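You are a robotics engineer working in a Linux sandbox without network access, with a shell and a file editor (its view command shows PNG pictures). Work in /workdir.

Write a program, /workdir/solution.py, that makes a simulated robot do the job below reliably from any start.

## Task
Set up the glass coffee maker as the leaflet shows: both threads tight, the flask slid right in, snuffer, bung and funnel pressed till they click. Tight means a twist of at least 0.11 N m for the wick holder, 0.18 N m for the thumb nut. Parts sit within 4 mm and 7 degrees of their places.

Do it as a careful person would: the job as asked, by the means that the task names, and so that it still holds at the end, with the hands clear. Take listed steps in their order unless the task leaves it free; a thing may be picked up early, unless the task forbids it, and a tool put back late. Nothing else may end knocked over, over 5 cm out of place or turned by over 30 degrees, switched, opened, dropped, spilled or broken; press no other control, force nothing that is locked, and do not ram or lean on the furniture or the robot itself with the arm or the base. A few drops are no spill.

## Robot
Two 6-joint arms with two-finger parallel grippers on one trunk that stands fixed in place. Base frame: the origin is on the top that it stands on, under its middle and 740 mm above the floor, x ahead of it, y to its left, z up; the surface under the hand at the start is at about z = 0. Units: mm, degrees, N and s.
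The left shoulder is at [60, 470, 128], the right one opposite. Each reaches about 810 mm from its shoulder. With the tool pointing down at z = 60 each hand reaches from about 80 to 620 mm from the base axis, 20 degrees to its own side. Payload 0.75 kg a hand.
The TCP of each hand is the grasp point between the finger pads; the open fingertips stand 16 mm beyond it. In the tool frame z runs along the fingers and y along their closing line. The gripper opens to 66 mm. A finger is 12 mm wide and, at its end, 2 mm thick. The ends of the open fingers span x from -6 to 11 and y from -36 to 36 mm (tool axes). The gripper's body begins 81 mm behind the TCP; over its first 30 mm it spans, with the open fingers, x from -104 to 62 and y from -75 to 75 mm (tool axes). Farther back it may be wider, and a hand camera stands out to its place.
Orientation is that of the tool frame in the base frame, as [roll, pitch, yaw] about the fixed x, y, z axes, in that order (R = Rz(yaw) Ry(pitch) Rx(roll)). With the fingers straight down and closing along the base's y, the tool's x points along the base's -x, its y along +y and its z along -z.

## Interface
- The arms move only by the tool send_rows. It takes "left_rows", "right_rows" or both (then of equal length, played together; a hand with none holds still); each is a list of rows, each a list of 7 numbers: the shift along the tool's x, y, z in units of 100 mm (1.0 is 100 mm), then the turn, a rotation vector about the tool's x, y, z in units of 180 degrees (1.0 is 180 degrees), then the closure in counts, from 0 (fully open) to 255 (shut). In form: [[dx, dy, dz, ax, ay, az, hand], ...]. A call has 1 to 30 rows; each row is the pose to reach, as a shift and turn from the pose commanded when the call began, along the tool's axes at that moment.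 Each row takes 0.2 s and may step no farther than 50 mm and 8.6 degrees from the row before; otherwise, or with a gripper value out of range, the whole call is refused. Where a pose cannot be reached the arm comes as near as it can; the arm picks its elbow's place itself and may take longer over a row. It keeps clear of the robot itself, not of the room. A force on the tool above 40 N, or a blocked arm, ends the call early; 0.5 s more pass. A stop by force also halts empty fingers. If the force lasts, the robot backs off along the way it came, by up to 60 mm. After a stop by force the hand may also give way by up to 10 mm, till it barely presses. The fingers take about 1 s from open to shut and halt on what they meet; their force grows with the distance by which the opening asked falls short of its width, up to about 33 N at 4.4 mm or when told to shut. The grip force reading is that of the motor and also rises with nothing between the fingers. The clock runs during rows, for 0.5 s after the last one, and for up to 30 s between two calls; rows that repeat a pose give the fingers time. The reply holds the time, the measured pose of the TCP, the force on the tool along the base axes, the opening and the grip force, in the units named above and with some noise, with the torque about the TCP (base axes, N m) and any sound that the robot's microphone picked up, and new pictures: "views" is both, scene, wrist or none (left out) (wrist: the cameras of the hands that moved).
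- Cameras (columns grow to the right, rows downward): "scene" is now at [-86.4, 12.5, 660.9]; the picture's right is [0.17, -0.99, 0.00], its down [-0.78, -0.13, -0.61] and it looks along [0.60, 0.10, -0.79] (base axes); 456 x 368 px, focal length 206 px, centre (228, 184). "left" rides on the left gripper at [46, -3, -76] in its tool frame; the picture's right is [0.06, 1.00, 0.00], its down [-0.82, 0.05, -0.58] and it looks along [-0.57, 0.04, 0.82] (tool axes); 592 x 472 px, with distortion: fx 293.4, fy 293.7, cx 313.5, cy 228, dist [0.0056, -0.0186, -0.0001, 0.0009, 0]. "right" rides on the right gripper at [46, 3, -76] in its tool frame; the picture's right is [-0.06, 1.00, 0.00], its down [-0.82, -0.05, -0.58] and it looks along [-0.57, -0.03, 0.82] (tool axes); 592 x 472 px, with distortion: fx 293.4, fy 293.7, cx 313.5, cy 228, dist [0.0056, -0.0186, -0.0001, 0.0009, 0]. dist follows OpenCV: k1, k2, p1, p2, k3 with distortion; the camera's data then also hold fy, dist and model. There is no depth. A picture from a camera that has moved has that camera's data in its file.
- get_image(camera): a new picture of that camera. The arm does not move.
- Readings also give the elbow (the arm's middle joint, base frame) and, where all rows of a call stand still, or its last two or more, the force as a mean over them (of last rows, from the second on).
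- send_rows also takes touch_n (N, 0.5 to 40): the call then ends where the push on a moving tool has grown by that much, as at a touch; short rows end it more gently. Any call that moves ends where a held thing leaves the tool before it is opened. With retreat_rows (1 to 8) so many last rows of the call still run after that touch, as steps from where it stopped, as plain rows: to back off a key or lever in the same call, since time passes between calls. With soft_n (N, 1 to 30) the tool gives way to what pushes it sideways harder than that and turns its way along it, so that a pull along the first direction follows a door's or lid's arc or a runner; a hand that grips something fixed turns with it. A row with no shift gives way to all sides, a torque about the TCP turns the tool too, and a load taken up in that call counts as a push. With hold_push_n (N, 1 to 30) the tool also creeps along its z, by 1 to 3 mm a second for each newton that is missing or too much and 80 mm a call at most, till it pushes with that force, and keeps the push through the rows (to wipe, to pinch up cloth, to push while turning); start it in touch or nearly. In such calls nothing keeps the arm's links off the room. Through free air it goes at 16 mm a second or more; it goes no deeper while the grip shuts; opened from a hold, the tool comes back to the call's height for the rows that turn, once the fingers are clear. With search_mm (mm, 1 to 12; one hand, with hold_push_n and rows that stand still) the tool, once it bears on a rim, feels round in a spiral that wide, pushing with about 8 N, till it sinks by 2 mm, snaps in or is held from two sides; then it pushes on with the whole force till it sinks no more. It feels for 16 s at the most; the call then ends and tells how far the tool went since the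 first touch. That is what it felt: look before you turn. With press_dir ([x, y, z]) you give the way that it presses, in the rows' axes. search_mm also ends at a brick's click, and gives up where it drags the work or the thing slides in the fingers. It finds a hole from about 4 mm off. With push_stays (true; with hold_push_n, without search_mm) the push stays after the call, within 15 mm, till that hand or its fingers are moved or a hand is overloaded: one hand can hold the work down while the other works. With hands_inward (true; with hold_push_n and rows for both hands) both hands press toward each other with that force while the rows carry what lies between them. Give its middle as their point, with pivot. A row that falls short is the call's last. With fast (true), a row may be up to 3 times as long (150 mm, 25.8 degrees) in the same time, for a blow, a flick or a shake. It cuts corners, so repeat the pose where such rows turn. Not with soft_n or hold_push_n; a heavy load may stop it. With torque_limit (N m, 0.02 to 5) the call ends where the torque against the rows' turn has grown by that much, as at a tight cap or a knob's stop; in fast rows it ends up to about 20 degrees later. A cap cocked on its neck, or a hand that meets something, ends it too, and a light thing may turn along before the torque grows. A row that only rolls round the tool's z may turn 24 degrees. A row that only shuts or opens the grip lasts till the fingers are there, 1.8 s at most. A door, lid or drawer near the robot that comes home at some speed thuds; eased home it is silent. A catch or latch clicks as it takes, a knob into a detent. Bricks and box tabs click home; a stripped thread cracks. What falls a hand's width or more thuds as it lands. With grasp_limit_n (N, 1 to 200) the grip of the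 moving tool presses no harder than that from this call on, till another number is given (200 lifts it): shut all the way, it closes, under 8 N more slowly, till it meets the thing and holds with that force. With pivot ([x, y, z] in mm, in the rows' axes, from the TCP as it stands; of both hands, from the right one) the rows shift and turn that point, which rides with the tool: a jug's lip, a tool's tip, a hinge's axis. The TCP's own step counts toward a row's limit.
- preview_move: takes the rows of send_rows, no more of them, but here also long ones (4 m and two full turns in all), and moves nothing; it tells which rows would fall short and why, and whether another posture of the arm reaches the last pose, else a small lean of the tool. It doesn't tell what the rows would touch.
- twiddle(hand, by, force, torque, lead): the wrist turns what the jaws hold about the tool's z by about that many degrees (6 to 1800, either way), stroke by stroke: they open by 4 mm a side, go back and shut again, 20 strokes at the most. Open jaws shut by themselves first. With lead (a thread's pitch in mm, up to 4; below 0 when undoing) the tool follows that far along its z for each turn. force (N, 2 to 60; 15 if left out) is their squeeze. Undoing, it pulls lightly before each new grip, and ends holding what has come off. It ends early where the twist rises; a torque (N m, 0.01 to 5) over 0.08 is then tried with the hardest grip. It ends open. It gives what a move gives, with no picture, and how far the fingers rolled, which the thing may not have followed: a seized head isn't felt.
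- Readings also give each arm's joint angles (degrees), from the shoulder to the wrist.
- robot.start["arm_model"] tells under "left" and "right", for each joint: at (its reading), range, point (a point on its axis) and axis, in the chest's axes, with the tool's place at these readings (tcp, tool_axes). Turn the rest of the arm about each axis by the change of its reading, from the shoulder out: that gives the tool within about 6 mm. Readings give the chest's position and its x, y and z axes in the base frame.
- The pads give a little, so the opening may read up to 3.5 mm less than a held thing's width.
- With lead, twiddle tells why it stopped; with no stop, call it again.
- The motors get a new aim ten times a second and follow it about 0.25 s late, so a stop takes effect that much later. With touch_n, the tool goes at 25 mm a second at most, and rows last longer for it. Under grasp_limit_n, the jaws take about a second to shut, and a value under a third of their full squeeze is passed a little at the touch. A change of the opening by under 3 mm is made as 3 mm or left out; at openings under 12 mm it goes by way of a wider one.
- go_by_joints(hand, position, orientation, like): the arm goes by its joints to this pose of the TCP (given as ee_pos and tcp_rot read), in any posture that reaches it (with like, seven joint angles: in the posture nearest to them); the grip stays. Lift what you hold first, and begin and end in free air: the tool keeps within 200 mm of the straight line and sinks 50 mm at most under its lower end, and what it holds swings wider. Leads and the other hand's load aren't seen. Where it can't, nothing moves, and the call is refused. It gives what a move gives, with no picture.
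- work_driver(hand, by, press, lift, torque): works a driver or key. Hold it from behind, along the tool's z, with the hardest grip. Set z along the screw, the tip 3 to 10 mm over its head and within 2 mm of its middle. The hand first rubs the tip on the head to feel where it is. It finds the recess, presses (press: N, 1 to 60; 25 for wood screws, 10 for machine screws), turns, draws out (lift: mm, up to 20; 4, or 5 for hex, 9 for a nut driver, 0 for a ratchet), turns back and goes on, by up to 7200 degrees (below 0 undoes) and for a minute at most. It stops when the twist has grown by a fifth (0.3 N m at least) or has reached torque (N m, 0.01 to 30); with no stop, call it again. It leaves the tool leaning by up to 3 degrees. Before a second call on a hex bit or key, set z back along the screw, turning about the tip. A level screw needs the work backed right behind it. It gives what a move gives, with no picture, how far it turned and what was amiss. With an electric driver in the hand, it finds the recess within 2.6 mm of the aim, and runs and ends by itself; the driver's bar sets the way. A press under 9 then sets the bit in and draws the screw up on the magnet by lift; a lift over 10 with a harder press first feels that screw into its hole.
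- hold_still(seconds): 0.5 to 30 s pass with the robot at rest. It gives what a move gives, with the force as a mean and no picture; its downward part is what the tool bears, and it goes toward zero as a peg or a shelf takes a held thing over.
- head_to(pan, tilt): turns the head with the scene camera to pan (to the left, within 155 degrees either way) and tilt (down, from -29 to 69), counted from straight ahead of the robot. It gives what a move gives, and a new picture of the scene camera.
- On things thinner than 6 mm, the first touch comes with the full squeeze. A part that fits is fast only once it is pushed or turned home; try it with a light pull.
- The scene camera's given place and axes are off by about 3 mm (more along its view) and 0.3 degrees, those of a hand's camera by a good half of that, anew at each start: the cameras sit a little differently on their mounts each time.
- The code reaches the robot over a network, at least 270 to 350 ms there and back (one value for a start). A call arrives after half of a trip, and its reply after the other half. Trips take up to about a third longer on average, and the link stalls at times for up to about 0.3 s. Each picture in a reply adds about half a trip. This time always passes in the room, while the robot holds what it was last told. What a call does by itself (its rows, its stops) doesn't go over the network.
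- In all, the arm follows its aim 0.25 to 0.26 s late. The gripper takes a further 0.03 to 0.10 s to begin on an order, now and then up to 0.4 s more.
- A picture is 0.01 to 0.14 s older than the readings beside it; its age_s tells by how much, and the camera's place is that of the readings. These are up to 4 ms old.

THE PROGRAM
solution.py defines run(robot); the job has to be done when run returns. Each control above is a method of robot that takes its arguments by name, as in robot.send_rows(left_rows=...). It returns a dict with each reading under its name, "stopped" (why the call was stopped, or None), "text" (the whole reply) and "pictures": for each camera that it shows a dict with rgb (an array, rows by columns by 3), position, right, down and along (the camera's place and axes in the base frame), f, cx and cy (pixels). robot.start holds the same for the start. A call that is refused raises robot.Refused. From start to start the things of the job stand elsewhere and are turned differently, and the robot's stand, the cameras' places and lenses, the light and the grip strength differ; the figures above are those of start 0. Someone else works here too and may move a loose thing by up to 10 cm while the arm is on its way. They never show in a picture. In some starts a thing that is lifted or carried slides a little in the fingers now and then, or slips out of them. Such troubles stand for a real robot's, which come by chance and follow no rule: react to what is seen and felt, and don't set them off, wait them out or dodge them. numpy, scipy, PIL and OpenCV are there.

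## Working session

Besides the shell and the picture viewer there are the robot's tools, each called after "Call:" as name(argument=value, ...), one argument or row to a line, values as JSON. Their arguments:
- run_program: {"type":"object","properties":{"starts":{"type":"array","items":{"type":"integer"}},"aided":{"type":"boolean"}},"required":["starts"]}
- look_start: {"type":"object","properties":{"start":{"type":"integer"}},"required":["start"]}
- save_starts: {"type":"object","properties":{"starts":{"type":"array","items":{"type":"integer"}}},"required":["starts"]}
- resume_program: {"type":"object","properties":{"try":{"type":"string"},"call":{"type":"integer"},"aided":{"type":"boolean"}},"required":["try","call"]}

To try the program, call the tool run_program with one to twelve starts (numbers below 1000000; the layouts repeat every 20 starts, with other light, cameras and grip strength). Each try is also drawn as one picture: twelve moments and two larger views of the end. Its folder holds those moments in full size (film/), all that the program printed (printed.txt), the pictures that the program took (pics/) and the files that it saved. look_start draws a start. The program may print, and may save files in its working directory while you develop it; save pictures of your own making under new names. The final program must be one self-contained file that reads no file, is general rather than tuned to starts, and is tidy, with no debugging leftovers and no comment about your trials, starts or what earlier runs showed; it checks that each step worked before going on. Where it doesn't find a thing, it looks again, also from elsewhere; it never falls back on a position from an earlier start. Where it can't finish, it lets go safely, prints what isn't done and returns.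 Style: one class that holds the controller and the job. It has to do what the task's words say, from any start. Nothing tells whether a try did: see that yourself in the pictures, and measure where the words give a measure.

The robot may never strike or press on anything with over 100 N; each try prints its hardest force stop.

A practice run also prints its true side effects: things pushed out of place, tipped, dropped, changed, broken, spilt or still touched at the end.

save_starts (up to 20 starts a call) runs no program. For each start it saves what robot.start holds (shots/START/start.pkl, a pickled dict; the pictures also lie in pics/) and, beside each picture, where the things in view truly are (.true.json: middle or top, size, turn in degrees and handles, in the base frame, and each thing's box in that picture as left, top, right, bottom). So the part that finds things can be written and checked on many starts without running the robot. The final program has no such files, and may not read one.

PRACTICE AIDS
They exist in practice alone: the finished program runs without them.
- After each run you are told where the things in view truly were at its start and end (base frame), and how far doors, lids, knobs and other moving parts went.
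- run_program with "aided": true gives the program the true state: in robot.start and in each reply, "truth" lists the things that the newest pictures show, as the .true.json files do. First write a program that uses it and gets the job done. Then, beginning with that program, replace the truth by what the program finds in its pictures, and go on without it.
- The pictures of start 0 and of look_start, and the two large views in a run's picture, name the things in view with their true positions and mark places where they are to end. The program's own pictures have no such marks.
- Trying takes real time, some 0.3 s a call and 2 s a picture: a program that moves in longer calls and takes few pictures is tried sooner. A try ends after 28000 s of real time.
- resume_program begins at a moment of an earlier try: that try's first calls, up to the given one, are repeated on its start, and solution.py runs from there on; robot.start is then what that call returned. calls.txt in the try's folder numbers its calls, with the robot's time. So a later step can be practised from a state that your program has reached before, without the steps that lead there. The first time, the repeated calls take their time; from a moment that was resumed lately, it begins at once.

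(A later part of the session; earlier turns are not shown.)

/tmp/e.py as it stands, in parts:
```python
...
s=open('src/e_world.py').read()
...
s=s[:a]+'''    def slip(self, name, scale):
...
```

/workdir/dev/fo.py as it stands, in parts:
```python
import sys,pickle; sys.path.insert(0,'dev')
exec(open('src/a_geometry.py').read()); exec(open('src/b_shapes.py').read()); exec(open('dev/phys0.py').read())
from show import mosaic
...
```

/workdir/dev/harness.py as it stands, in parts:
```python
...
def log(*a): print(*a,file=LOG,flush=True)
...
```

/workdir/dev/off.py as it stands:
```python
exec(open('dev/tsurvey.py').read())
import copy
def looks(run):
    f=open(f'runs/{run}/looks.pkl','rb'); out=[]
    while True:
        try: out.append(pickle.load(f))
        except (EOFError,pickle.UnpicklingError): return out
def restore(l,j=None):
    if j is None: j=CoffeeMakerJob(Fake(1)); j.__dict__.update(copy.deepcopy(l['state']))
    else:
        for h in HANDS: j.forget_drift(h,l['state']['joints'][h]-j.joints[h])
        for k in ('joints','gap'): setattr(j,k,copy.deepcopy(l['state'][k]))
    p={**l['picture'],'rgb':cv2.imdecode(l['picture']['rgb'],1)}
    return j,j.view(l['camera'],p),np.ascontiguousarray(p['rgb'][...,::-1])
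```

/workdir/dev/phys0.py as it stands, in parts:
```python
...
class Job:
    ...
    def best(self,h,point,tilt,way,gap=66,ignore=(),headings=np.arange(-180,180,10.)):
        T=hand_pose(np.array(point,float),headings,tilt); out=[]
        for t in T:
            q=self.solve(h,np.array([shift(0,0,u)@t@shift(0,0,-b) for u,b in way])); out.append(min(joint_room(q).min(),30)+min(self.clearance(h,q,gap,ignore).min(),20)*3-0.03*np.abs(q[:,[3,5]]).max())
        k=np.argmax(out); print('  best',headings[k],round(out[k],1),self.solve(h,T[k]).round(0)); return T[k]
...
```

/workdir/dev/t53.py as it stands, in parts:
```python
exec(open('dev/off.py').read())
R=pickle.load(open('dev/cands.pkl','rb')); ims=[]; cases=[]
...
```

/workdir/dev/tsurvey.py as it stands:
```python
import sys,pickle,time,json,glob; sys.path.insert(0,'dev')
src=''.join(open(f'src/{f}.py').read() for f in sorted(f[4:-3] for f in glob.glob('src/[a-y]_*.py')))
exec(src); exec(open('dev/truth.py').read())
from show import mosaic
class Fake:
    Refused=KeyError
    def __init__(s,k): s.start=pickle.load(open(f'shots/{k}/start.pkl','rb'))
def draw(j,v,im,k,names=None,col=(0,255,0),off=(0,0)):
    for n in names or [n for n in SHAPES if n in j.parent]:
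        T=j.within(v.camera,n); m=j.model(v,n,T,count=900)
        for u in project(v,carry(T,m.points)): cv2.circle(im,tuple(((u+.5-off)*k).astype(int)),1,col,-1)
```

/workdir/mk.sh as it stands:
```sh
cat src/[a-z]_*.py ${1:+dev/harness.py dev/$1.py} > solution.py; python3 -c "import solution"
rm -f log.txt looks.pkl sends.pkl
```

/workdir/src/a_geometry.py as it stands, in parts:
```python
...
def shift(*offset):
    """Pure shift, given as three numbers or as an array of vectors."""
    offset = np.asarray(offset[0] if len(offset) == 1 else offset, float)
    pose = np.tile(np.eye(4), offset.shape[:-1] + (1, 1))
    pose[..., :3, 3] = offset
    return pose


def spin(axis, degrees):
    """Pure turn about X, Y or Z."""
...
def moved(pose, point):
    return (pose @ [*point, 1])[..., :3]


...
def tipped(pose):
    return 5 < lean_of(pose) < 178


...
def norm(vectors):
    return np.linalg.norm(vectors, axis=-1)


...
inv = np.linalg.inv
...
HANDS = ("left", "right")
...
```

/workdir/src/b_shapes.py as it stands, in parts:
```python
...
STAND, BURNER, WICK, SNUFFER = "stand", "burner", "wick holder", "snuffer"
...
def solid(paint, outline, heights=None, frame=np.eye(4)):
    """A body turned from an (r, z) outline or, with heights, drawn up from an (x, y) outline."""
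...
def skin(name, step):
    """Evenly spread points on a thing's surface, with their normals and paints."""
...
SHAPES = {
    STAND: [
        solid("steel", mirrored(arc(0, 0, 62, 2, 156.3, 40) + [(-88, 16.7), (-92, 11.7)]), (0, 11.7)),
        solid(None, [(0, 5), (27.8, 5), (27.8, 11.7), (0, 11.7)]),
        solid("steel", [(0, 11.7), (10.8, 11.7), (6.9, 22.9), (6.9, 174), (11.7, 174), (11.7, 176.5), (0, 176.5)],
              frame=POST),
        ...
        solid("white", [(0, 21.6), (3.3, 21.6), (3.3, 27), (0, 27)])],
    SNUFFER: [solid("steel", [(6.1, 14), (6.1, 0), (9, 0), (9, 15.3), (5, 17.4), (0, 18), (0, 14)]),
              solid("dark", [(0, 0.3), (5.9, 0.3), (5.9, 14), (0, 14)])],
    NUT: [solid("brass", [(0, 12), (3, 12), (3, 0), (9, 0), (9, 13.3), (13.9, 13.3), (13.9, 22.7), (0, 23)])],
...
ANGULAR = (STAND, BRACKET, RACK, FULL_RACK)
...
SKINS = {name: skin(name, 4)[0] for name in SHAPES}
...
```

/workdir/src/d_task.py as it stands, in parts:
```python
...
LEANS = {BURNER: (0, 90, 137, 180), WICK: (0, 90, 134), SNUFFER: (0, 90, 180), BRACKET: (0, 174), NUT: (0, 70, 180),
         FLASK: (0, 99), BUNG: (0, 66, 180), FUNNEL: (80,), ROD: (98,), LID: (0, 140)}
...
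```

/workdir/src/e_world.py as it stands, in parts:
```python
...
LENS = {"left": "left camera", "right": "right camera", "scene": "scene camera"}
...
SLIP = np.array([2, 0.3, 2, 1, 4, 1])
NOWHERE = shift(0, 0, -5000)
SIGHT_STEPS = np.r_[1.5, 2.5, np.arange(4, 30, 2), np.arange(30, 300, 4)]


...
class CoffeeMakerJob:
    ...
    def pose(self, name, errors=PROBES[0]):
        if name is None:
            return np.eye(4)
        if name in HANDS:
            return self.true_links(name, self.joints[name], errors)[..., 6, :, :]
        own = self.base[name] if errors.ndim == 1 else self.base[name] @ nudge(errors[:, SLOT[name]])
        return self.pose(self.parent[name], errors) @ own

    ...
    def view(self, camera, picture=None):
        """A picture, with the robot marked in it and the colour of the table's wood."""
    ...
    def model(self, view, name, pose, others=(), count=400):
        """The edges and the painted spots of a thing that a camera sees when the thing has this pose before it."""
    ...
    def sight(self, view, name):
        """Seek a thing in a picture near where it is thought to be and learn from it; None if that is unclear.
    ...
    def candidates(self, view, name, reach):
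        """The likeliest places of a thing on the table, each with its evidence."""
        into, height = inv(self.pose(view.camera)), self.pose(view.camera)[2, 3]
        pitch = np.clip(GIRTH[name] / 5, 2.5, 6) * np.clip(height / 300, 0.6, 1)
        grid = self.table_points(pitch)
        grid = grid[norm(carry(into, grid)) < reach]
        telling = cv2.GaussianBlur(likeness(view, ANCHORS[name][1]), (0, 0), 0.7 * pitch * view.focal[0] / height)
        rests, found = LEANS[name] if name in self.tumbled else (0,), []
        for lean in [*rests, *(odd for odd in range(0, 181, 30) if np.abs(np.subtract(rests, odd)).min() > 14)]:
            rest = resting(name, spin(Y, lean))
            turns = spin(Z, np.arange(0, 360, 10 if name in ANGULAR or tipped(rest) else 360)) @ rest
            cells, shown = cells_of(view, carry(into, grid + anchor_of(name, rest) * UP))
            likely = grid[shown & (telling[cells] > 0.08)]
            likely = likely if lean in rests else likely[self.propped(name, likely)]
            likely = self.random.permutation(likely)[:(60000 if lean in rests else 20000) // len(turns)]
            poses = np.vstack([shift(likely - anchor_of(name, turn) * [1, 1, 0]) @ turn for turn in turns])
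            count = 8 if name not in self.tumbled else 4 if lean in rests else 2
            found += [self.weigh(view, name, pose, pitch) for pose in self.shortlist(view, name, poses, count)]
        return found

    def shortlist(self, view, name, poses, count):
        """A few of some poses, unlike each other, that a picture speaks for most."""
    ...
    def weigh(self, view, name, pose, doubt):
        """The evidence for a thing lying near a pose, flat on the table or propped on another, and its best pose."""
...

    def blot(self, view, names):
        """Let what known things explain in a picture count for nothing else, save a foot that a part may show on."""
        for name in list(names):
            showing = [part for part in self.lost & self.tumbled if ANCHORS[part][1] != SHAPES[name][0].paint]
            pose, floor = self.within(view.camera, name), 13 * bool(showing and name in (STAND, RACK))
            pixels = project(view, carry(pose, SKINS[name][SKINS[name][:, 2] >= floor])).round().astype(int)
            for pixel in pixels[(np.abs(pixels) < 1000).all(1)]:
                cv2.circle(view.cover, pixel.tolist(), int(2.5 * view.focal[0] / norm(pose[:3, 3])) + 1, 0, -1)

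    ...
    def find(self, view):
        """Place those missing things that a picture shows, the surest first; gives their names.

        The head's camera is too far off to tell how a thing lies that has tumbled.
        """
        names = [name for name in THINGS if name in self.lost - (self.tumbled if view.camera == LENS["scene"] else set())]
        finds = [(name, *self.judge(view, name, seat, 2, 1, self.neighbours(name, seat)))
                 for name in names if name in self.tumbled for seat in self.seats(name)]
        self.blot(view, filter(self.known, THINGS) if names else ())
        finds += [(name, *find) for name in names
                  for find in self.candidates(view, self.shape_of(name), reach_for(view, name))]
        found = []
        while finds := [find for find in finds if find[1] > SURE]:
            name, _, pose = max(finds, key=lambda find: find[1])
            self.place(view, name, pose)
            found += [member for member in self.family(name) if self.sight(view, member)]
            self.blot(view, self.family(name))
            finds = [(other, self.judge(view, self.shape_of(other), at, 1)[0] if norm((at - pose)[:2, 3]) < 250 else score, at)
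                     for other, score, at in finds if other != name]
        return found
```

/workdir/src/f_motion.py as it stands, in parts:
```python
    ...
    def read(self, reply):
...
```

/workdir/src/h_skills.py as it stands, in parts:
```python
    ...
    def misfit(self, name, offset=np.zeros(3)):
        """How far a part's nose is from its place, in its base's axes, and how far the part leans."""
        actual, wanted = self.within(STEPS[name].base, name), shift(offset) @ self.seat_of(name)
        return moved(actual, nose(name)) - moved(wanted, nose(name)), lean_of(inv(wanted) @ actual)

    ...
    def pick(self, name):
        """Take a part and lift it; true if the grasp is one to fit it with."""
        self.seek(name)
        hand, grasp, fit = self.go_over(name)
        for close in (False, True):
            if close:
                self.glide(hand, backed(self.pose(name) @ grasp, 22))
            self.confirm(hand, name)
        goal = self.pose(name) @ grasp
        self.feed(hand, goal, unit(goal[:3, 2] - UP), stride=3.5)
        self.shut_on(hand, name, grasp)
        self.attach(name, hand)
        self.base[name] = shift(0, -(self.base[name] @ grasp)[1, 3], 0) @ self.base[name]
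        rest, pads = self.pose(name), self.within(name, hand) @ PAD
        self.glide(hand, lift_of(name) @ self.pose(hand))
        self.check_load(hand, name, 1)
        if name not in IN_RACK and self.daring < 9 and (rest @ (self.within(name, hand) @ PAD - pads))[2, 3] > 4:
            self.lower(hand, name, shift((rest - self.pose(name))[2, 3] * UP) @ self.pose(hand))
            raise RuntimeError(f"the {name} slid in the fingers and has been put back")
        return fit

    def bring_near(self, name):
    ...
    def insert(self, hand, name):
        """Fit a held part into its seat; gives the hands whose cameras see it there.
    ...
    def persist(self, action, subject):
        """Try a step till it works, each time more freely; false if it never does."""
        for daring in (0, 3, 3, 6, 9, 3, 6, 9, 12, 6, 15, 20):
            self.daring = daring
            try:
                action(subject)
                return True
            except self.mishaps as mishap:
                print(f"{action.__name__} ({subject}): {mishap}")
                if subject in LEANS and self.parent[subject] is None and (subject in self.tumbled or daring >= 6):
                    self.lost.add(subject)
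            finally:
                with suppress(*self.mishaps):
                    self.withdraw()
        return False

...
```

View /workdir/pics/a.png

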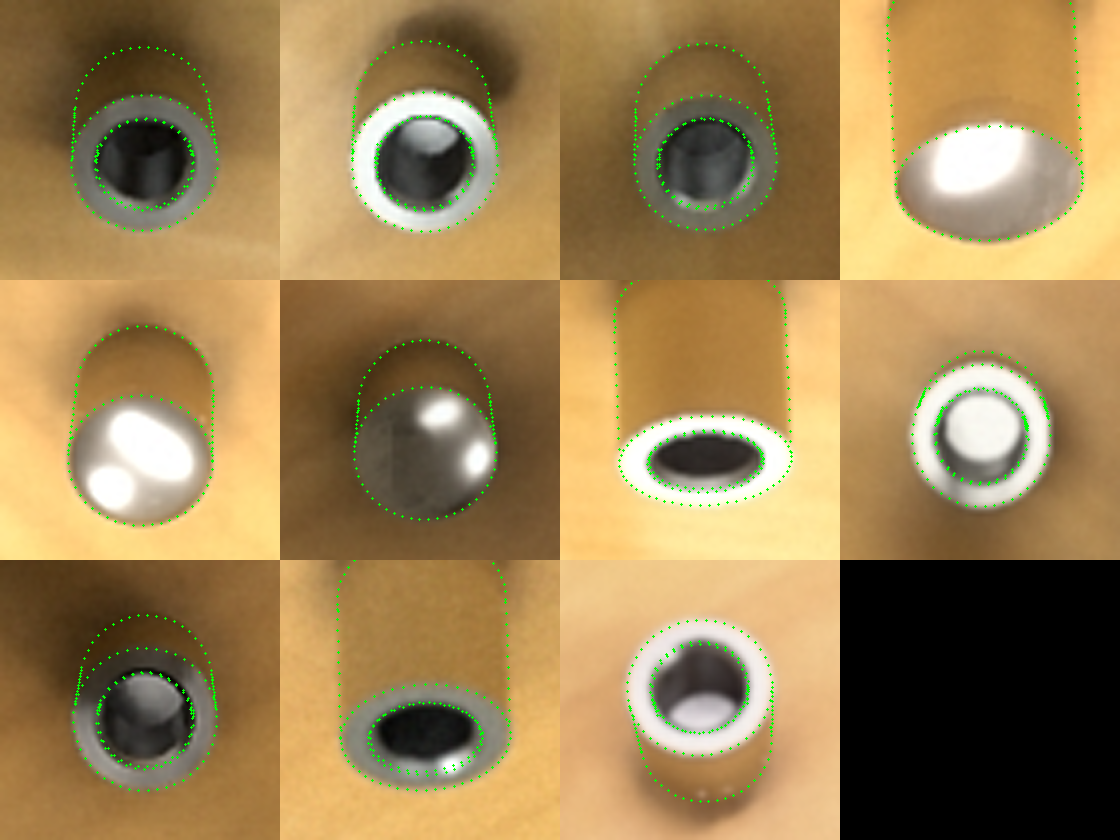

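```bash
cd /workdir && python3 - <<'P'
import sys; sys.path.insert(0,'dev'); from ed import sub
sub('b_shapes','''[(6.1, 14), (6.1, 0), (9, 0), (9, 15.3), (5, 17.4), (0, 18), (0, 14)]),
              solid("dark", [(0, 0.3), (5.9, 0.3), (5.9, 14), (0, 14)])],''','''[(6.3, 14), (6.3, 0), (9, 0), (9, 15.3), (5, 17.4), (0, 18), (0, 14)]),
              solid("dark", [(0, 0.3), (6.2, 0.3), (6.2, 14), (0, 14)])],''')
sub('e_world','''pose, pitch) for pose in self.shortlist(view, name, poses, count)]
        return found
''','''pose, pitch) for pose in self.shortlist(view, name, poses, count)]
        twins = [pose @ END_FOR_END for sureness, pose in found if sureness > 5 and name == SNUFFER in self.tumbled]
        return found + [self.weigh(view, name, pose, pitch) for pose in twins]
''')
sub('e_world','''NOWHERE = shift(0, 0, -5000)
''','''NOWHERE = shift(0, 0, -5000)
END_FOR_END = shift(0, 0, 18) @ spin(Y, 180)
''')
sub('e_world','''    def blot(self''','''    def merit(self, view, name, sureness, pose):
        """Of the ways in which a tumbled part may lie, those count more that explain more edges or are like its last."""
        if name not in self.tumbled:
            return sureness
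        edges = self.model(view, name, inv(self.pose(view.camera)) @ pose, count=2000).points
        return sureness * len(edges) / 100 * (1 + 0.2 * pose[:2, 2] @ self.pose(name)[:2, 2])

    def blot(self''')
sub('e_world','''max(finds, key=lambda find: find[1])''','''max(finds, key=lambda find: self.merit(view, *find))''')
sub('h_skills','''has been put back")
        return fit
''','''has been put back")
        return fit and not (name == SNUFFER and tipped(rest))  # which of its ends is open shows only when it stands
''')
sub('h_skills','''                if subject in LEANS and self.parent[subject] is None and (subject in self.tumbled or daring >= 6):
''','''                loose = action in (self.install, self.bring_near) and self.parent[subject] not in HANDS
                if loose and (subject in self.tumbled or daring >= 6):
''')
P
grep -n "def tipped" -A3 src/a_geometry.py
cat > dev/t54.py <<'P'
"""line-up statistics"""
import sys,re,glob,collections
for a in sys.argv[1:]:
    S=collections.defaultdict(list); slid=collections.Counter()
    for f in sorted(glob.glob(f'runs/{a}_start*/log.txt')):
        name=None
        for l in open(f):
            m=re.match(r'=== (\w+) (.*) call',l)
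            if m:
                name=m[2] if m[1]=='install' else None
                if name: S[name].append([0,0])
            elif name and 'line_up/glide' in l: S[name][-1][0]+=1
            elif name and 'back_out' in l: S[name][-1][1]+=1
            elif name and 'SLID' in l: slid[name]+=1
    print(a)
    for n,v in S.items(): print(f'  {n[:8]:9s}slid {slid[n]:3d}',' '.join(f'{a}'+(f'/{b}' if b else '') for a,b in v if a))
P
python3 dev/t54.py 051 052 054
```

```text
87:def tipped(pose):
88-    return 5 < lean_of(pose) < 178
89-
90-
051
  burner   slid   1 1 1 1 1 1 2 1 1 1 1 1 1
  wick hol slid   0 1 1 1 1 1 1 1 1 1 1 1 1
  snuffer  slid   1 1 1 1 1 1 1 1 1 1 1 1 1
  bracket  slid   0 1 1 2 1 1 1 1 2 1 1 1 1
  thumb nu slid   0 1 1 1 1 1 1 2 1 1 1 1 1
  flask    slid   0 1 1 1 1 1 1 1 1 1 1 1 1
  bung     slid   0 1 1 1 1 2 3 1 1 1 1 1
  funnel   slid  10 3 2 1 2 5/1 1 1 2 2 2 1
  filter r slid   0 1 1 1 1 1 2 1 1 1 1 1
  lid      slid   0 1 1 1 1 1 2 1 1 2 1 1
052
  burner   slid   0 2 3 5/1 1 1 1 1 1 1 1
  wick hol slid   0 1 1 1 1 1 2 1 1 1 1
054
  burner   slid   2 1 1 1 1 1 1 1
  wick hol slid   1 1 1 1 1 1 1 1
  snuffer  slid  37 2 5/1 1 1 6/6 6/6 6/6 6/7 1 7/6 6/6 6/6 8/6 3/2 1 8/6 2 5 1
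  bracket  slid   1 3 2 1 1 1 1
  thumb nu slid   0 1 1 1 1 1 1
  flask    slid   1 1 1 1 1 1 1
  bung     slid   0 1 1 1 1 1 1
  funnel   slid   1 1 2 1 2 1 2
  filter r slid   0 2 1 2 1 1 1
  lid      slid   0 1 1 1 1 1 1
```

```bash
cd /workdir && cat > dev/t55.py <<'P'
exec(open('dev/off.py').read())
import multiprocessing as mp
def mid(j,n): return moved(j.pose(n),(SKINS[n].min(0)+SKINS[n].max(0))/2*[n in ANGULAR,0,1])
OUT=[(9, 0), (9, 15.3), (5, 17.4), (0, 18)]
VAR={'now':SHAPES[SNUFFER],'solid':[solid('steel',[(0,0)]+OUT)],
 'sunk':[solid('steel',[(0,0)]+OUT),solid('dark',[(0,-.05),(6.2,-.05),(6.2,3),(0,3)])]}
def one(run):
    out=[]; truth={}
    for l in looks(run):
        truth.update({TN.get(t['name']):t for t in l['truth'] or []}); s=l['state']
        if s['parent'][SNUFFER] not in HANDS or l['camera']=='scene' or SNUFFER in s['tumbled']: continue
        if norm(np.subtract(truth[SNUFFER]['centre'],truth[WICK]['centre']))>60: continue
        j,v,im=restore(l); row=[l['camera']==s['parent'][SNUFFER]]
        j.sight(v,WICK); keep=copy.deepcopy((j.bias,j.doubt,j.base))
        for k,shape in VAR.items():
            SHAPES[SNUFFER]=shape; skin.cache_clear(); j.bias,j.doubt,j.base=copy.deepcopy(keep); j.last=None; ok=j.sight(v,SNUFFER)
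            e=mid(j,SNUFFER)-mid(j,WICK)-np.subtract(truth[SNUFFER]['centre'],truth[WICK]['centre'])
            row+=[bool(ok),j.last[0].fit if j.last else 0,j.last[5]>0 if j.last else 0,norm(e[:2]),e[2]]
        out.append(row)
    return out
runs=[os.path.basename(r) for r in sorted(glob.glob('runs/051_start*'))]+['054_start24']
with mp.Pool(2) as p: R=np.array(sum(p.map(one,runs,1),[]),float)
for own in (1,0):
    A=R[R[:,0]==own]
    for i,k in enumerate(VAR):
        B=A[:,1+5*i:6+5*i]; print('own' if own else 'other',k,len(A),f'ok {B[:,0].mean():.2f} fit {B[:,1].mean():.2f} min {B[:,1].min():.2f} slid {B[:,2].sum():.0f} exy {B[:,3].mean():.2f} max {B[:,3].max():.1f} ez {B[:,4].mean():.2f} sd {B[:,4].std():.2f}')
P
OMP_NUM_THREADS=1 OPENBLAS_NUM_THREADS=1 timeout 570 python3 -c "import os; exec(open('dev/t55.py').read())"
```

```text
own now 42 ok 1.00 fit 0.82 min 0.59 slid 0 exy 0.57 max 2.7 ez 0.09 sd 0.49
own solid 42 ok 1.00 fit 0.82 min 0.60 slid 0 exy 0.57 max 2.6 ez 0.11 sd 0.54
own sunk 42 ok 1.00 fit 0.82 min 0.58 slid 0 exy 0.57 max 2.6 ez 0.09 sd 0.49
other now 43 ok 0.86 fit 0.63 min 0.00 slid 3 exy 0.66 max 4.0 ez -0.08 sd 0.76
other solid 43 ok 0.84 fit 0.62 min 0.00 slid 2 exy 0.66 max 4.2 ez -0.02 sd 0.72
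other sunk 43 ok 0.84 fit 0.62 min 0.00 slid 4 exy 0.63 max 2.5 ez -0.09 sd 0.78
```

```bash
cd /workdir && python3 - <<'P'
import sys; sys.path.insert(0,'dev'); from ed import sub
sub('e_world','''        best, slid = None, 0
''','''        best, slid, clearly = None, 0, 1.15 if view.camera == LENS.get(self.parent[name]) else 1.35
''')
sub('e_world','''fit.fit > 1.15 * best.fit''','''fit.fit > clearly * best.fit''')
sub('h_skills','''            astray = norm(self.misfit(name, gate)[0]) > 2.2
''','''            miss = self.misfit(name, gate)[0]
            astray = norm(miss - 0.4 * (miss @ onward) * onward) > 2.2
''')
sub('e_world','''(RuntimeError, ValueError, robot.Refused)''','''(RuntimeError, ValueError, IndexError, robot.Refused)''')
P
sh mk.sh m1
```

```text
(no output)
```

Call:
run_program(
  starts=[100,101,102,103,104,105,106,107,108,109,110,111],
  aided=true,
)

```text
start 100: the program ran to its end; ended at 2950 s after 1413 calls; force stops 3, the hardest at 56 N; side effects: none; picture: runs/055_start100/film.png
truly, at the start (base frame, mm): coffee maker stand middle [453.0, 55.0, 104.0], turned 81.0 degrees; spirit burner middle [502.0, -86.0, 18.0], turned 71.0 degrees; flask bracket middle [481.0, -243.0, 10.0], turned 75.0 degrees; coffee flask middle [527.0, 266.0, 63.0], turned 58.0 degrees; filter rod middle [384.0, 361.0, 75.0], turned 69.0 degrees; funnel lid middle [590.0, 402.0, 17.0], turned 74.0 degrees; wick holder middle [579.0, -5.0, 14.0], turned 120.0 degrees; snuffer cap middle [588.0, -217.0, 9.0], turned 84.0 degrees; thumb nut middle [452.0, -352.0, 12.0], turned 68.0 degrees; rubber bung middle [569.0, 77.0, 12.0], turned 67.0 degrees; glass funnel middle [355.0, 286.0, 127.0], turned 69.0 degrees; leaflet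 middle [174.0, -92.0, 133.0], turned 92.0 degrees; funnel holder middle [362.0, 315.0, 65.0], turned 69.0 degrees
truly, at the end (base frame, mm): coffee maker stand middle [453.0, 52.0, 104.0], turned 78.0 degrees; spirit burner middle [456.0, 68.0, 24.0], turned 12.0 degrees; flask bracket middle [451.0, 41.0, 186.0], turned 78.0 degrees; coffee flask middle [457.0, 67.0, 139.0], turned 6.0 degrees; filter rod middle [457.0, 68.0, 249.0], turned 89.0 degrees; funnel lid middle [457.0, 66.0, 328.0], turned -15.0 degrees; wick holder middle [456.0, 68.0, 46.0], turned 40.0 degrees; snuffer cap middle [456.0, 68.0, 56.0], turned -109.0 degrees; thumb nut middle [441.0, -4.0, 207.0], turned 136.0 degrees; rubber bung middle [457.0, 67.0, 201.0], turned 134.0 degrees; glass funnel middle [457.0, 67.0, 209.0], turned 121.0 degrees; funnel holder middle [362.0, 314.0, 65.0], turned 69.0 degrees
burn@11 wick@81 screw@124 snuf@396 [482] bring_near (bung): the bung is not where it was
brac@607 thum@658 screw@699 flas@1136 bung@1187 funn@1243 filt@1315 lid@1372 The coffee maker is set up.
end t2950 wall 3211 cpu 571

start 101: the program ran to its end; ended at 1648 s after 756 calls; force stops 0; side effects: none; picture: runs/055_start101/film.png
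truly, at the start (base frame, mm): coffee maker stand middle [221.0, -12.0, 104.0], turned 94.0 degrees; spirit burner middle [297.0, -221.0, 18.0], turned 106.0 degrees; flask bracket middle [101.0, -177.0, 10.0], turned 104.0 degrees; coffee flask middle [233.0, 204.0, 63.0], turned 69.0 degrees; filter rod middle [100.0, 288.0, 75.0], turned 57.0 degrees; funnel lid middle [243.0, 323.0, 17.0], turned 119.0 degrees; wick holder middle [354.0, 8.0, 14.0], turned 67.0 degrees; snuffer cap middle [257.0, -321.0, 9.0], turned 61.0 degrees; thumb nut middle [168.0, -379.0, 12.0], turned 70.0 degrees; rubber bung middle [351.0, 95.0, 12.0], turned 110.0 degrees; glass funnel middle [56.0, 221.0, 127.0], turned 57.0 degrees; funnel holder middle [70.0, 248.0, 65.0], turned 57.0 degrees
truly, at the end (base frame, mm): coffee maker stand middle [221.0, -13.0, 104.0], turned 93.0 degrees; spirit burner middle [220.0, 3.0, 24.0], turned 170.0 degrees; flask bracket middle [222.0, -24.0, 186.0], turned 93.0 degrees; coffee flask middle [220.0, 2.0, 139.0], turned 142.0 degrees; filter rod middle [222.0, 2.0, 249.0], turned 144.0 degrees; funnel lid middle [220.0, 1.0, 328.0], turned -179.0 degrees; wick holder middle [220.0, 3.0, 46.0], turned 1.0 degrees; thumb nut middle [225.0, -69.0, 207.0], turned -90.0 degrees; rubber bung middle [220.0, 2.0, 201.0], turned 115.0 degrees; glass funnel middle [220.0, 2.0, 209.0], turned 150.0 degrees
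burn@11 wick@53 screw@100 snuf@193 brac@245 thum@304 screw@347 flas@488 bung@543 funn@589 filt@656 lid@716 The coffee maker is set up.
end t1647 wall 1931 cpu 254

start 102: the program did not end by itself; ended at 123 s after 47 calls; force stops 0; side effects: coffee burner is still touched; picture: runs/055_start102/film.png
truly, at the start (base frame, mm): coffee maker stand middle [163.0, -26.0, 104.0], turned 71.0 degrees; spirit burner middle [317.0, -198.0, 18.0], turned 99.0 degrees; flask bracket middle [112.0, -303.0, 10.0], turned 91.0 degrees; coffee flask middle [317.0, 217.0, 63.0], turned 73.0 degrees; filter rod middle [150.0, 244.0, 75.0], turned 61.0 degrees; funnel lid middle [323.0, 324.0, 17.0], turned 84.0 degrees; wick holder middle [244.0, -193.0, 14.0], turned 100.0 degrees; thumb nut middle [290.0, -336.0, 12.0], turned 70.0 degrees; rubber bung middle [328.0, 118.0, 12.0], turned 89.0 degrees; glass funnel middle [111.0, 174.0, 127.0], turned 61.0 degrees; funnel holder middle [122.0, 202.0, 65.0], turned 61.0 degrees
truly, at the end (base frame, mm): coffee maker stand middle [163.0, -26.0, 104.0], turned 71.0 degrees; spirit burner middle [168.0, -11.0, 25.0], turned 90.0 degrees; flask bracket middle [112.0, -303.0, 10.0], turned 91.0 degrees; coffee flask middle [317.0, 217.0, 63.0], turned 73.0 degrees; filter rod middle [150.0, 244.0, 75.0], turned 61.0 degrees; funnel lid middle [323.0, 324.0, 17.0], turned 84.0 degrees; wick holder middle [244.0, -193.0, 14.0], turned 100.0 degrees; thumb nut middle [290.0, -336.0, 12.0], turned 70.0 degrees; rubber bung middle [328.0, 118.0, 12.0], turned 89.0 degrees; glass funnel middle [111.0, 174.0, 127.0], turned 61.0 degrees; funnel holder middle [122.0, 202.0, 65.0], turned 61.0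 degrees; leaflet middle [-172.0, 22.0, 133.0], turned 94.0 degrees

start 103: the program ran to its end; ended at 1649 s after 760 calls; force stops 0; side effects: none; picture: runs/055_start103/film.png
truly, at the start (base frame, mm): coffee maker stand middle [216.0, -45.0, 104.0], turned 115.0 degrees; spirit burner middle [346.0, -193.0, 18.0], turned 116.0 degrees; flask bracket middle [227.0, -281.0, 10.0], turned 87.0 degrees; coffee flask middle [287.0, 195.0, 63.0], turned 103.0 degrees; filter rod middle [69.0, 225.0, 75.0], turned 109.0 degrees; funnel lid middle [219.0, 372.0, 17.0], turned 122.0 degrees; wick holder middle [356.0, -92.0, 14.0], turned 65.0 degrees; snuffer cap middle [292.0, -339.0, 9.0], turned 91.0 degrees; thumb nut middle [304.0, -394.0, 12.0], turned 92.0 degrees; rubber bung middle [348.0, 106.0, 12.0], turned 98.0 degrees; glass funnel middle [96.0, 150.0, 127.0], turned 109.0 degrees
truly, at the end (base frame, mm): coffee maker stand middle [217.0, -46.0, 104.0], turned 114.0 degrees; spirit burner middle [210.0, -32.0, 24.0], turned 68.0 degrees; flask bracket middle [222.0, -56.0, 186.0], turned 114.0 degrees; coffee flask middle [212.0, -32.0, 139.0], turned 86.0 degrees; filter rod middle [212.0, -32.0, 249.0], turned -174.0 degrees; funnel lid middle [213.0, -32.0, 328.0], turned -26.0 degrees; thumb nut middle [240.0, -98.0, 207.0], turned -42.0 degrees; rubber bung middle [212.0, -32.0, 201.0], turned 129.0 degrees; glass funnel middle [212.0, -32.0, 209.0], turned 63.0 degrees
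burn@11 wick@52 screw@97 snuf@188 brac@238 thum@291 screw@334 flas@481 bung@537 funn@583 filt@661 lid@720 The coffee maker is set up.
end t1649 wall 2037 cpu 279

start 104: the program ran to its end; ended at 2222 s after 989 calls; force stops 0; side effects: none; picture: runs/055_start104/film.png
truly, at the start (base frame, mm): coffee maker stand middle [412.0, 68.0, 104.0], turned 62.0 degrees; spirit burner middle [567.0, -149.0, 18.0], turned 89.0 degrees; flask bracket middle [436.0, -238.0, 10.0], turned 120.0 degrees; coffee flask middle [514.0, 257.0, 63.0], turned 84.0 degrees; filter rod middle [343.0, 386.0, 75.0], turned 125.0 degrees; funnel lid middle [530.0, 401.0, 17.0], turned 78.0 degrees; wick holder middle [582.0, -57.0, 14.0], turned 112.0 degrees; snuffer cap middle [577.0, -209.0, 9.0], turned 105.0 degrees; thumb nut middle [442.0, -370.0, 12.0], turned 84.0 degrees; rubber bung middle [586.0, 172.0, 12.0], turned 92.0 degrees; glass funnel middle [389.0, 320.0, 127.0], turned 125.0 degrees; leaflet middle [194.0, 19.0, 133.0], turned 87.0 degrees; funnel holder middle [369.0, 342.0, 65.0], turned 125.0 degrees
truly, at the end (base frame, mm): coffee maker stand middle [411.0, 67.0, 104.0], turned 60.0 degrees; spirit burner middle [419.0, 80.0, 24.0], turned 27.0 degrees; flask bracket middle [406.0, 57.0, 186.0], turned 60.0 degrees; coffee flask middle [418.0, 79.0, 139.0], turned 94.0 degrees; filter rod middle [418.0, 79.0, 249.0], turned 148.0 degrees; funnel lid middle [418.0, 80.0, 328.0], turned 111.0 degrees; wick holder middle [419.0, 80.0, 46.0], turned 57.0 degrees; thumb nut middle [383.0, 18.0, 207.0], turned -159.0 degrees; rubber bung middle [418.0, 79.0, 201.0], turned 30.0 degrees; glass funnel middle [418.0, 79.0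, 209.0], turned 71.0 degrees; funnel holder middle [369.0, 343.0, 65.0], turned 126.0 degrees
[76] install (burner): the burner is not where it was
[89] install (burner): the burner is not where it was
burn@11 wick@138 screw@180 snuf@262 brac@368 thum@420 screw@462 flas@729 bung@779 funn@827 filt@897 lid@952 The coffee maker is set up.
end t2222 wall 2563 cpu 403

start 105: the program ran to its end; ended at 1818 s after 805 calls; force stops 0; side effects: none; picture: runs/055_start105/film.png
truly, at the start (base frame, mm): coffee maker stand middle [191.0, 31.0, 104.0], turned 77.0 degrees; spirit burner middle [157.0, -135.0, 18.0], turned 64.0 degrees; flask bracket middle [159.0, -255.0, 10.0], turned 65.0 degrees; coffee flask middle [337.0, 207.0, 63.0], turned 99.0 degrees; filter rod middle [172.0, 324.0, 75.0], turned 56.0 degrees; funnel lid middle [336.0, 353.0, 17.0], turned 65.0 degrees; wick holder middle [325.0, -195.0, 14.0], turned 65.0 degrees; snuffer cap middle [363.0, -261.0, 9.0], turned 90.0 degrees; thumb nut middle [235.0, -413.0, 12.0], turned 70.0 degrees; rubber bung middle [308.0, 14.0, 12.0], turned 84.0 degrees; glass funnel middle [127.0, 258.0, 127.0], turned 56.0 degrees; funnel holder middle [141.0, 285.0, 65.0], turned 56.0 degrees
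truly, at the end (base frame, mm): coffee maker stand middle [184.0, 31.0, 104.0], turned 76.0 degrees; spirit burner middle [188.0, 47.0, 24.0], turned 138.0 degrees; flask bracket middle [182.0, 20.0, 186.0], turned 75.0 degrees; coffee flask middle [189.0, 46.0, 139.0], turned -95.0 degrees; filter rod middle [188.0, 45.0, 249.0], turned 96.0 degrees; funnel lid middle [189.0, 45.0, 328.0], turned 108.0 degrees; thumb nut middle [170.0, -24.0, 207.0], turned 133.0 degrees; rubber bung middle [189.0, 46.0, 201.0], turned -158.0 degrees; glass funnel middle [189.0, 46.0, 209.0], turned 126.0 degrees
burn@11 wick@51 screw@97 snuf@206 brac@259 thum@317 screw@357 flas@517 bung@576 funn@622 filt@695 lid@763 The coffee maker is set up.
end t1818 wall 2214 cpu 340

start 106: the program ran to its end; ended at 1850 s after 833 calls; force stops 0; side effects: none; picture: runs/055_start106/film.png
truly, at the start (base frame, mm): coffee maker stand middle [156.0, -68.0, 104.0], turned 127.0 degrees; spirit burner middle [260.0, -230.0, 18.0], turned 85.0 degrees; flask bracket middle [167.0, -256.0, 10.0], turned 82.0 degrees; coffee flask middle [197.0, 163.0, 63.0], turned 64.0 degrees; filter rod middle [5.0, 223.0, 75.0], turned 109.0 degrees; funnel lid middle [214.0, 284.0, 17.0], turned 59.0 degrees; wick holder middle [300.0, -105.0, 14.0], turned 100.0 degrees; snuffer cap middle [239.0, -339.0, 9.0], turned 102.0 degrees; thumb nut middle [274.0, -389.0, 12.0], turned 60.0 degrees; rubber bung middle [317.0, -17.0, 12.0], turned 81.0 degrees; glass funnel middle [32.0, 148.0, 127.0], turned 109.0 degrees
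truly, at the end (base frame, mm): coffee maker stand middle [157.0, -68.0, 104.0], turned 127.0 degrees; spirit burner middle [147.0, -56.0, 24.0], turned 59.0 degrees; flask bracket middle [165.0, -76.0, 186.0], turned 126.0 degrees; coffee flask middle [149.0, -56.0, 139.0], turned 102.0 degrees; filter rod middle [149.0, -56.0, 249.0], turned -134.0 degrees; funnel lid middle [149.0, -56.0, 328.0], turned -70.0 degrees; wick holder middle [147.0, -56.0, 46.0], turned -74.0 degrees; thumb nut middle [192.0, -113.0, 207.0], turned 5.0 degrees; rubber bung middle [149.0, -56.0, 201.0], turned 94.0 degrees; glass funnel middle [149.0, -56.0, 209.0], turned -172.0 degrees
burn@11 wick@52 screw@110 snuf@195 brac@249 thum@301 screw@341 [505] install (flask): the left arm was stopped: stopped in row 6 (left hand): the held thing left the tool; the commanded pose is now the measured one
[506] install (flask): the flask slipped out of the fingers
flas@491 bung@601 funn@651 filt@727 lid@783 The coffee maker is set up.
end t1850 wall 2222 cpu 328

start 107: the program ran to its end; ended at 2183 s after 997 calls; force stops 0; side effects: none; picture: runs/055_start107/film.png
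truly, at the start (base frame, mm): coffee maker stand middle [148.0, 30.0, 104.0], turned 95.0 degrees; spirit burner middle [302.0, -220.0, 18.0], turned 62.0 degrees; flask bracket middle [97.0, -297.0, 10.0], turned 108.0 degrees; coffee flask middle [292.0, 222.0, 63.0], turned 105.0 degrees; filter rod middle [102.0, 282.0, 75.0], turned 120.0 degrees; funnel lid middle [291.0, 359.0, 17.0], turned 95.0 degrees; wick holder middle [372.0, 19.0, 14.0], turned 65.0 degrees; snuffer cap middle [387.0, -231.0, 9.0], turned 76.0 degrees; thumb nut middle [307.0, -339.0, 12.0], turned 99.0 degrees; rubber bung middle [308.0, 27.0, 12.0], turned 69.0 degrees; glass funnel middle [142.0, 212.0, 127.0], turned 120.0 degrees; funnel holder middle [124.0, 236.0, 65.0], turned 120.0 degrees
truly, at the end (base frame, mm): coffee maker stand middle [144.0, 31.0, 104.0], turned 91.0 degrees; spirit burner middle [144.0, 47.0, 24.0], turned 88.0 degrees; flask bracket middle [144.0, 20.0, 186.0], turned 91.0 degrees; coffee flask middle [143.0, 45.0, 139.0], turned 46.0 degrees; filter rod middle [143.0, 44.0, 249.0], turned -173.0 degrees; funnel lid middle [143.0, 45.0, 328.0], turned -56.0 degrees; thumb nut middle [145.0, -26.0, 207.0], turned -100.0 degrees; rubber bung middle [143.0, 45.0, 201.0], turned -167.0 degrees; glass funnel middle [143.0, 45.0, 209.0], turned -154.0 degrees
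burn@12 wick@52 screw@98 snuf@369 brac@427 thum@509 screw@553 flas@706 bung@764 funn@812 filt@883 lid@950 The coffee maker is set up.
end t2183 wall 2540 cpu 442

start 108: the program ran to its end; ended at 1745 s after 793 calls; force stops 0; side effects: none; picture: runs/055_start108/film.png
truly, at the start (base frame, mm): coffee maker stand middle [161.0, -62.0, 104.0], turned 97.0 degrees; spirit burner middle [297.0, -263.0, 18.0], turned 88.0 degrees; flask bracket middle [82.0, -257.0, 10.0], turned 119.0 degrees; coffee flask middle [177.0, 122.0, 63.0], turned 79.0 degrees; filter rod middle [63.0, 293.0, 75.0], turned 90.0 degrees; funnel lid middle [268.0, 313.0, 17.0], turned 114.0 degrees; wick holder middle [230.0, -251.0, 14.0], turned 93.0 degrees; snuffer cap middle [186.0, -210.0, 9.0], turned 109.0 degrees; thumb nut middle [329.0, -404.0, 12.0], turned 73.0 degrees; rubber bung middle [290.0, 71.0, 12.0], turned 97.0 degrees; glass funnel middle [63.0, 213.0, 127.0], turned 90.0 degrees; funnel holder middle [59.0, 243.0, 65.0], turned 90.0 degrees
truly, at the end (base frame, mm): coffee maker stand middle [161.0, -62.0, 104.0], turned 97.0 degrees; spirit burner middle [159.0, -48.0, 24.0], turned 78.0 degrees; flask bracket middle [163.0, -74.0, 186.0], turned 96.0 degrees; coffee flask middle [161.0, -47.0, 139.0], turned -160.0 degrees; filter rod middle [160.0, -47.0, 249.0], turned -158.0 degrees; funnel lid middle [160.0, -47.0, 328.0], turned 160.0 degrees; wick holder middle [159.0, -48.0, 46.0], turned 76.0 degrees; thumb nut middle [168.0, -119.0, 207.0], turned -170.0 degrees; rubber bung middle [161.0, -47.0, 201.0], turned 89.0 degrees; glass funnel middle [161.0, -47.0, 209.0], turned -152.0 degrees
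burn@11 wick@51 screw@93 snuf@175 brac@223 thum@277 screw@319 [475] install (flask): the left arm was stopped: stopped in row 9 (left hand): the held thing left the tool; the commanded pose is now the measured one
[476] install (flask): the flask slipped out of the fingers
flas@461 bung@539 funn@587 filt@687 lid@751 The coffee maker is set up.
end t1745 wall 2151 cpu 307

start 109: the program ran to its end; ended at 1629 s after 744 calls; force stops 0; side effects: none; picture: runs/055_start109/film.png
truly, at the start (base frame, mm): coffee maker stand middle [201.0, -10.0, 104.0], turned 83.0 degrees; spirit burner middle [309.0, -216.0, 18.0], turned 76.0 degrees; flask bracket middle [193.0, -228.0, 10.0], turned 71.0 degrees; coffee flask middle [231.0, 193.0, 63.0], turned 110.0 degrees; filter rod middle [34.0, 308.0, 75.0], turned 109.0 degrees; funnel lid middle [360.0, 212.0, 17.0], turned 86.0 degrees; wick holder middle [346.0, -16.0, 14.0], turned 82.0 degrees; snuffer cap middle [369.0, -272.0, 9.0], turned 96.0 degrees; thumb nut middle [175.0, -351.0, 12.0], turned 92.0 degrees; rubber bung middle [341.0, 62.0, 12.0], turned 70.0 degrees; glass funnel middle [60.0, 233.0, 127.0], turned 109.0 degrees; funnel holder middle [46.0, 260.0, 65.0], turned 109.0 degrees
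truly, at the end (base frame, mm): coffee maker stand middle [202.0, -11.0, 104.0], turned 82.0 degrees; spirit burner middle [203.0, 4.0, 24.0], turned 104.0 degrees; flask bracket middle [200.0, -22.0, 186.0], turned 81.0 degrees; coffee flask middle [204.0, 4.0, 139.0], turned 141.0 degrees; filter rod middle [204.0, 4.0, 249.0], turned -140.0 degrees; funnel lid middle [204.0, 5.0, 328.0], turned 134.0 degrees; wick holder middle [203.0, 4.0, 46.0], turned -70.0 degrees; thumb nut middle [194.0, -67.0, 207.0], turned -152.0 degrees; rubber bung middle [204.0, 4.0, 201.0], turned 84.0 degrees; glass funnel middle [204.0, 4.0, 209.0], turned -149.0 degrees
burn@11 wick@50 screw@96 snuf@175 brac@227 [281] install (thumb nut): the thumb nut is not where it was
thum@278 screw@325 flas@475 bung@531 funn@577 filt@648 lid@705 The coffee maker is set up.
end t1629 wall 1987 cpu 266

start 110: the program ran to its end; ended at 2407 s after 1163 calls; force stops 0; side effects: none; picture: runs/055_start110/film.png
truly, at the start (base frame, mm): coffee maker stand middle [422.0, 31.0, 104.0], turned 109.0 degrees; spirit burner middle [575.0, -164.0, 18.0], turned 100.0 degrees; flask bracket middle [359.0, -173.0, 10.0], turned 100.0 degrees; coffee flask middle [534.0, 243.0, 63.0], turned 93.0 degrees; filter rod middle [394.0, 312.0, 75.0], turned 112.0 degrees; funnel lid middle [479.0, 431.0, 17.0], turned 93.0 degrees; wick holder middle [603.0, 41.0, 14.0], turned 86.0 degrees; snuffer cap middle [590.0, -272.0, 9.0], turned 119.0 degrees; thumb nut middle [496.0, -313.0, 12.0], turned 55.0 degrees; rubber bung middle [575.0, 129.0, 12.0], turned 112.0 degrees; glass funnel middle [424.0, 237.0, 127.0], turned 112.0 degrees; leaflet middle [198.0, 154.0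, 133.0], turned 92.0 degrees; vinegar cruet middle [250.0, 1005.0, 59.0], turned 90.0 degrees
truly, at the end (base frame, mm): coffee maker stand middle [421.0, 25.0, 104.0], turned 104.0 degrees; spirit burner middle [418.0, 40.0, 24.0], turned -35.0 degrees; flask bracket middle [424.0, 14.0, 186.0], turned 103.0 degrees; coffee flask middle [418.0, 39.0, 139.0], turned 167.0 degrees; filter rod middle [417.0, 40.0, 249.0], turned 11.0 degrees; funnel lid middle [419.0, 39.0, 328.0], turned 115.0 degrees; wick holder middle [418.0, 40.0, 46.0], turned -17.0 degrees; thumb nut middle [435.0, -30.0, 207.0], turned -37.0 degrees; rubber bung middle [418.0, 39.0, 201.0], turned 123.0 degrees; glass funnel middle [418.0, 39.0, 209.0], turned 46.0 degrees; funnel holder middle [412.0, 269.0, 65.0], turned 114.0 degrees
[28] install (burner): no clear way for the right arm
burn@15 wick@47 screw@86 snuf@384 brac@437 thum@522 screw@566 flas@891 bung@950 funn@999 [1068] install (filter rod): the filter rod is not where it was
filt@1065 lid@1125 The coffee maker is set up.
end t2407 wall 2882 cpu 475

start 111: the program ran to its end; ended at 2325 s after 601 calls; force stops 0; side effects: coffee snuffer on the floor; picture: runs/055_start111/film.png
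truly, at the start (base frame, mm): coffee maker stand middle [150.0, -14.0, 104.0], turned 68.0 degrees; spirit burner middle [344.0, -192.0, 18.0], turned 89.0 degrees; flask bracket middle [228.0, -227.0, 10.0], turned 90.0 degrees; coffee flask middle [237.0, 208.0, 63.0], turned 114.0 degrees; filter rod middle [21.0, 271.0, 75.0], turned 122.0 degrees; funnel lid middle [177.0, 331.0, 17.0], turned 96.0 degrees; wick holder middle [347.0, -103.0, 14.0], turned 100.0 degrees; snuffer cap middle [366.0, -291.0, 9.0], turned 75.0 degrees; thumb nut middle [363.0, -340.0, 12.0], turned 57.0 degrees; rubber bung middle [331.0, 33.0, 12.0], turned 104.0 degrees; glass funnel middle [64.0, 203.0, 127.0], turned 122.0 degrees
truly, at the end (base frame, mm): coffee maker stand middle [258.0, -206.0, 46.0], turned 73.0 degrees; flask bracket middle [247.0, -240.0, 10.0], turned 59.0 degrees; coffee flask middle [237.0, 208.0, 63.0], turned 114.0 degrees; filter rod middle [21.0, 271.0, 75.0], turned 122.0 degrees; funnel lid middle [177.0, 331.0, 17.0], turned 96.0 degrees; snuffer cap middle [601.0, -414.0, -731.0], turned 90.0 degrees; thumb nut middle [363.0, -340.0, 12.0], turned 57.0 degrees; rubber bung middle [331.0, 33.0, 12.0], turned 104.0 degrees; glass funnel middle [64.0, 203.0, 127.0], turned 122.0 degrees
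burn@11 wick@48 screw@93 [225] install (snuffer): the snuffer and its place do not show together
[431] install (snuffer): the stand is nowhere to be seen
[584] install (snuffer): the stand is nowhere to be seen
[584] install (snuffer): no clear way for the right arm
[584] install (snuffer): no clear way for the right arm
[584] install (snuffer): no clear way for the right arm
[584] install (snuffer): no clear way for the right arm
[584] install (snuffer): no clear way for the right arm
[584] install (snuffer): no clear way for the right arm
[584] install (snuffer): no clear way for the right arm
[584] install (snuffer): no clear way for the right arm
[584] install (snuffer): no clear way for the right arm
snuf@183 Not done: install (snuffer), bring_near (thumb nut), bring_near (bung), bring_near (lid), install (bracket), install (thumb nut), screw (thumb nut), install (flask), push_in (flask), install (bung), install (funnel), install (filter rod), install (lid)
end t2324 wall 2523 cpu 717
```

```bash
cd /workdir; ls runs/055_start102; cat runs/055_start102/printed.txt; tail -8 runs/055_start102/log.txt | cut -c1-200; tail -3 runs/055_start102/calls.txt | cut -c1-300; free -m; dmesg 2>/dev/null | tail -3
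```

```text
calls.txt
ck_0.pkl
ck_11.pkl
ck_6.pkl
film
film.png
log.txt
looks.pkl
pics
printed.txt
sends.pkl
solution.py
      stand        ok n231 fit0.70 ev28 chi2 d119 mv[ 0.  -0.2  0.2 -0.3 -0.3  0.2] err[ 6.1  1.3 -1. ] tilt 0.0/0 yaw 0.3
      burner       ok n361 fit0.72 ev33 chi0 d113 mv[ 0.   0.1  0.1  0.3 -0.3  0. ] err[6.3 1.3 0.8] tilt 0.4/0
      bung         ok n54 fit0.77 ev11 chi2 d261 mv[ 0.2  0.   0.4  0.8 -1.  -0. ] err[ 5.9  1.5 -0. ] tilt 0.1/0
      lost ['thumb nut'] found []
47 LOOK 13 left <module>/install/insert
      stand        ok n202 fit0.84 ev22 chi1 d247 mv[ 0.4  0.1  0.3  0.  -0.  -0.2] err[ 6.2  1.4 -1. ] tilt 0.0/0 yaw 0.2
      burner       ok n130 fit0.75 ev21 chi0 d243 mv[-0.2  0.3  0.1 -0.   0.2 -0.1] err[ 6.3  1.4 -0.2] tilt 0.3/0
      funnel holderok n123 fit0.48 ev10 chi2 d195 mv[-0.2  0.6  0.1  0.4 -0.1 -0.1] err[ 5.5  0.4 -0.3] tilt 0.7/0 yaw -0.4
45 119.0 s send_rows
46 119.3 s get_image
47 122.8 s get_image
               total        used        free      shared  buff/cache   available
Mem:            3984         317        3722          13         137        3666
Swap:              0           0           0
```

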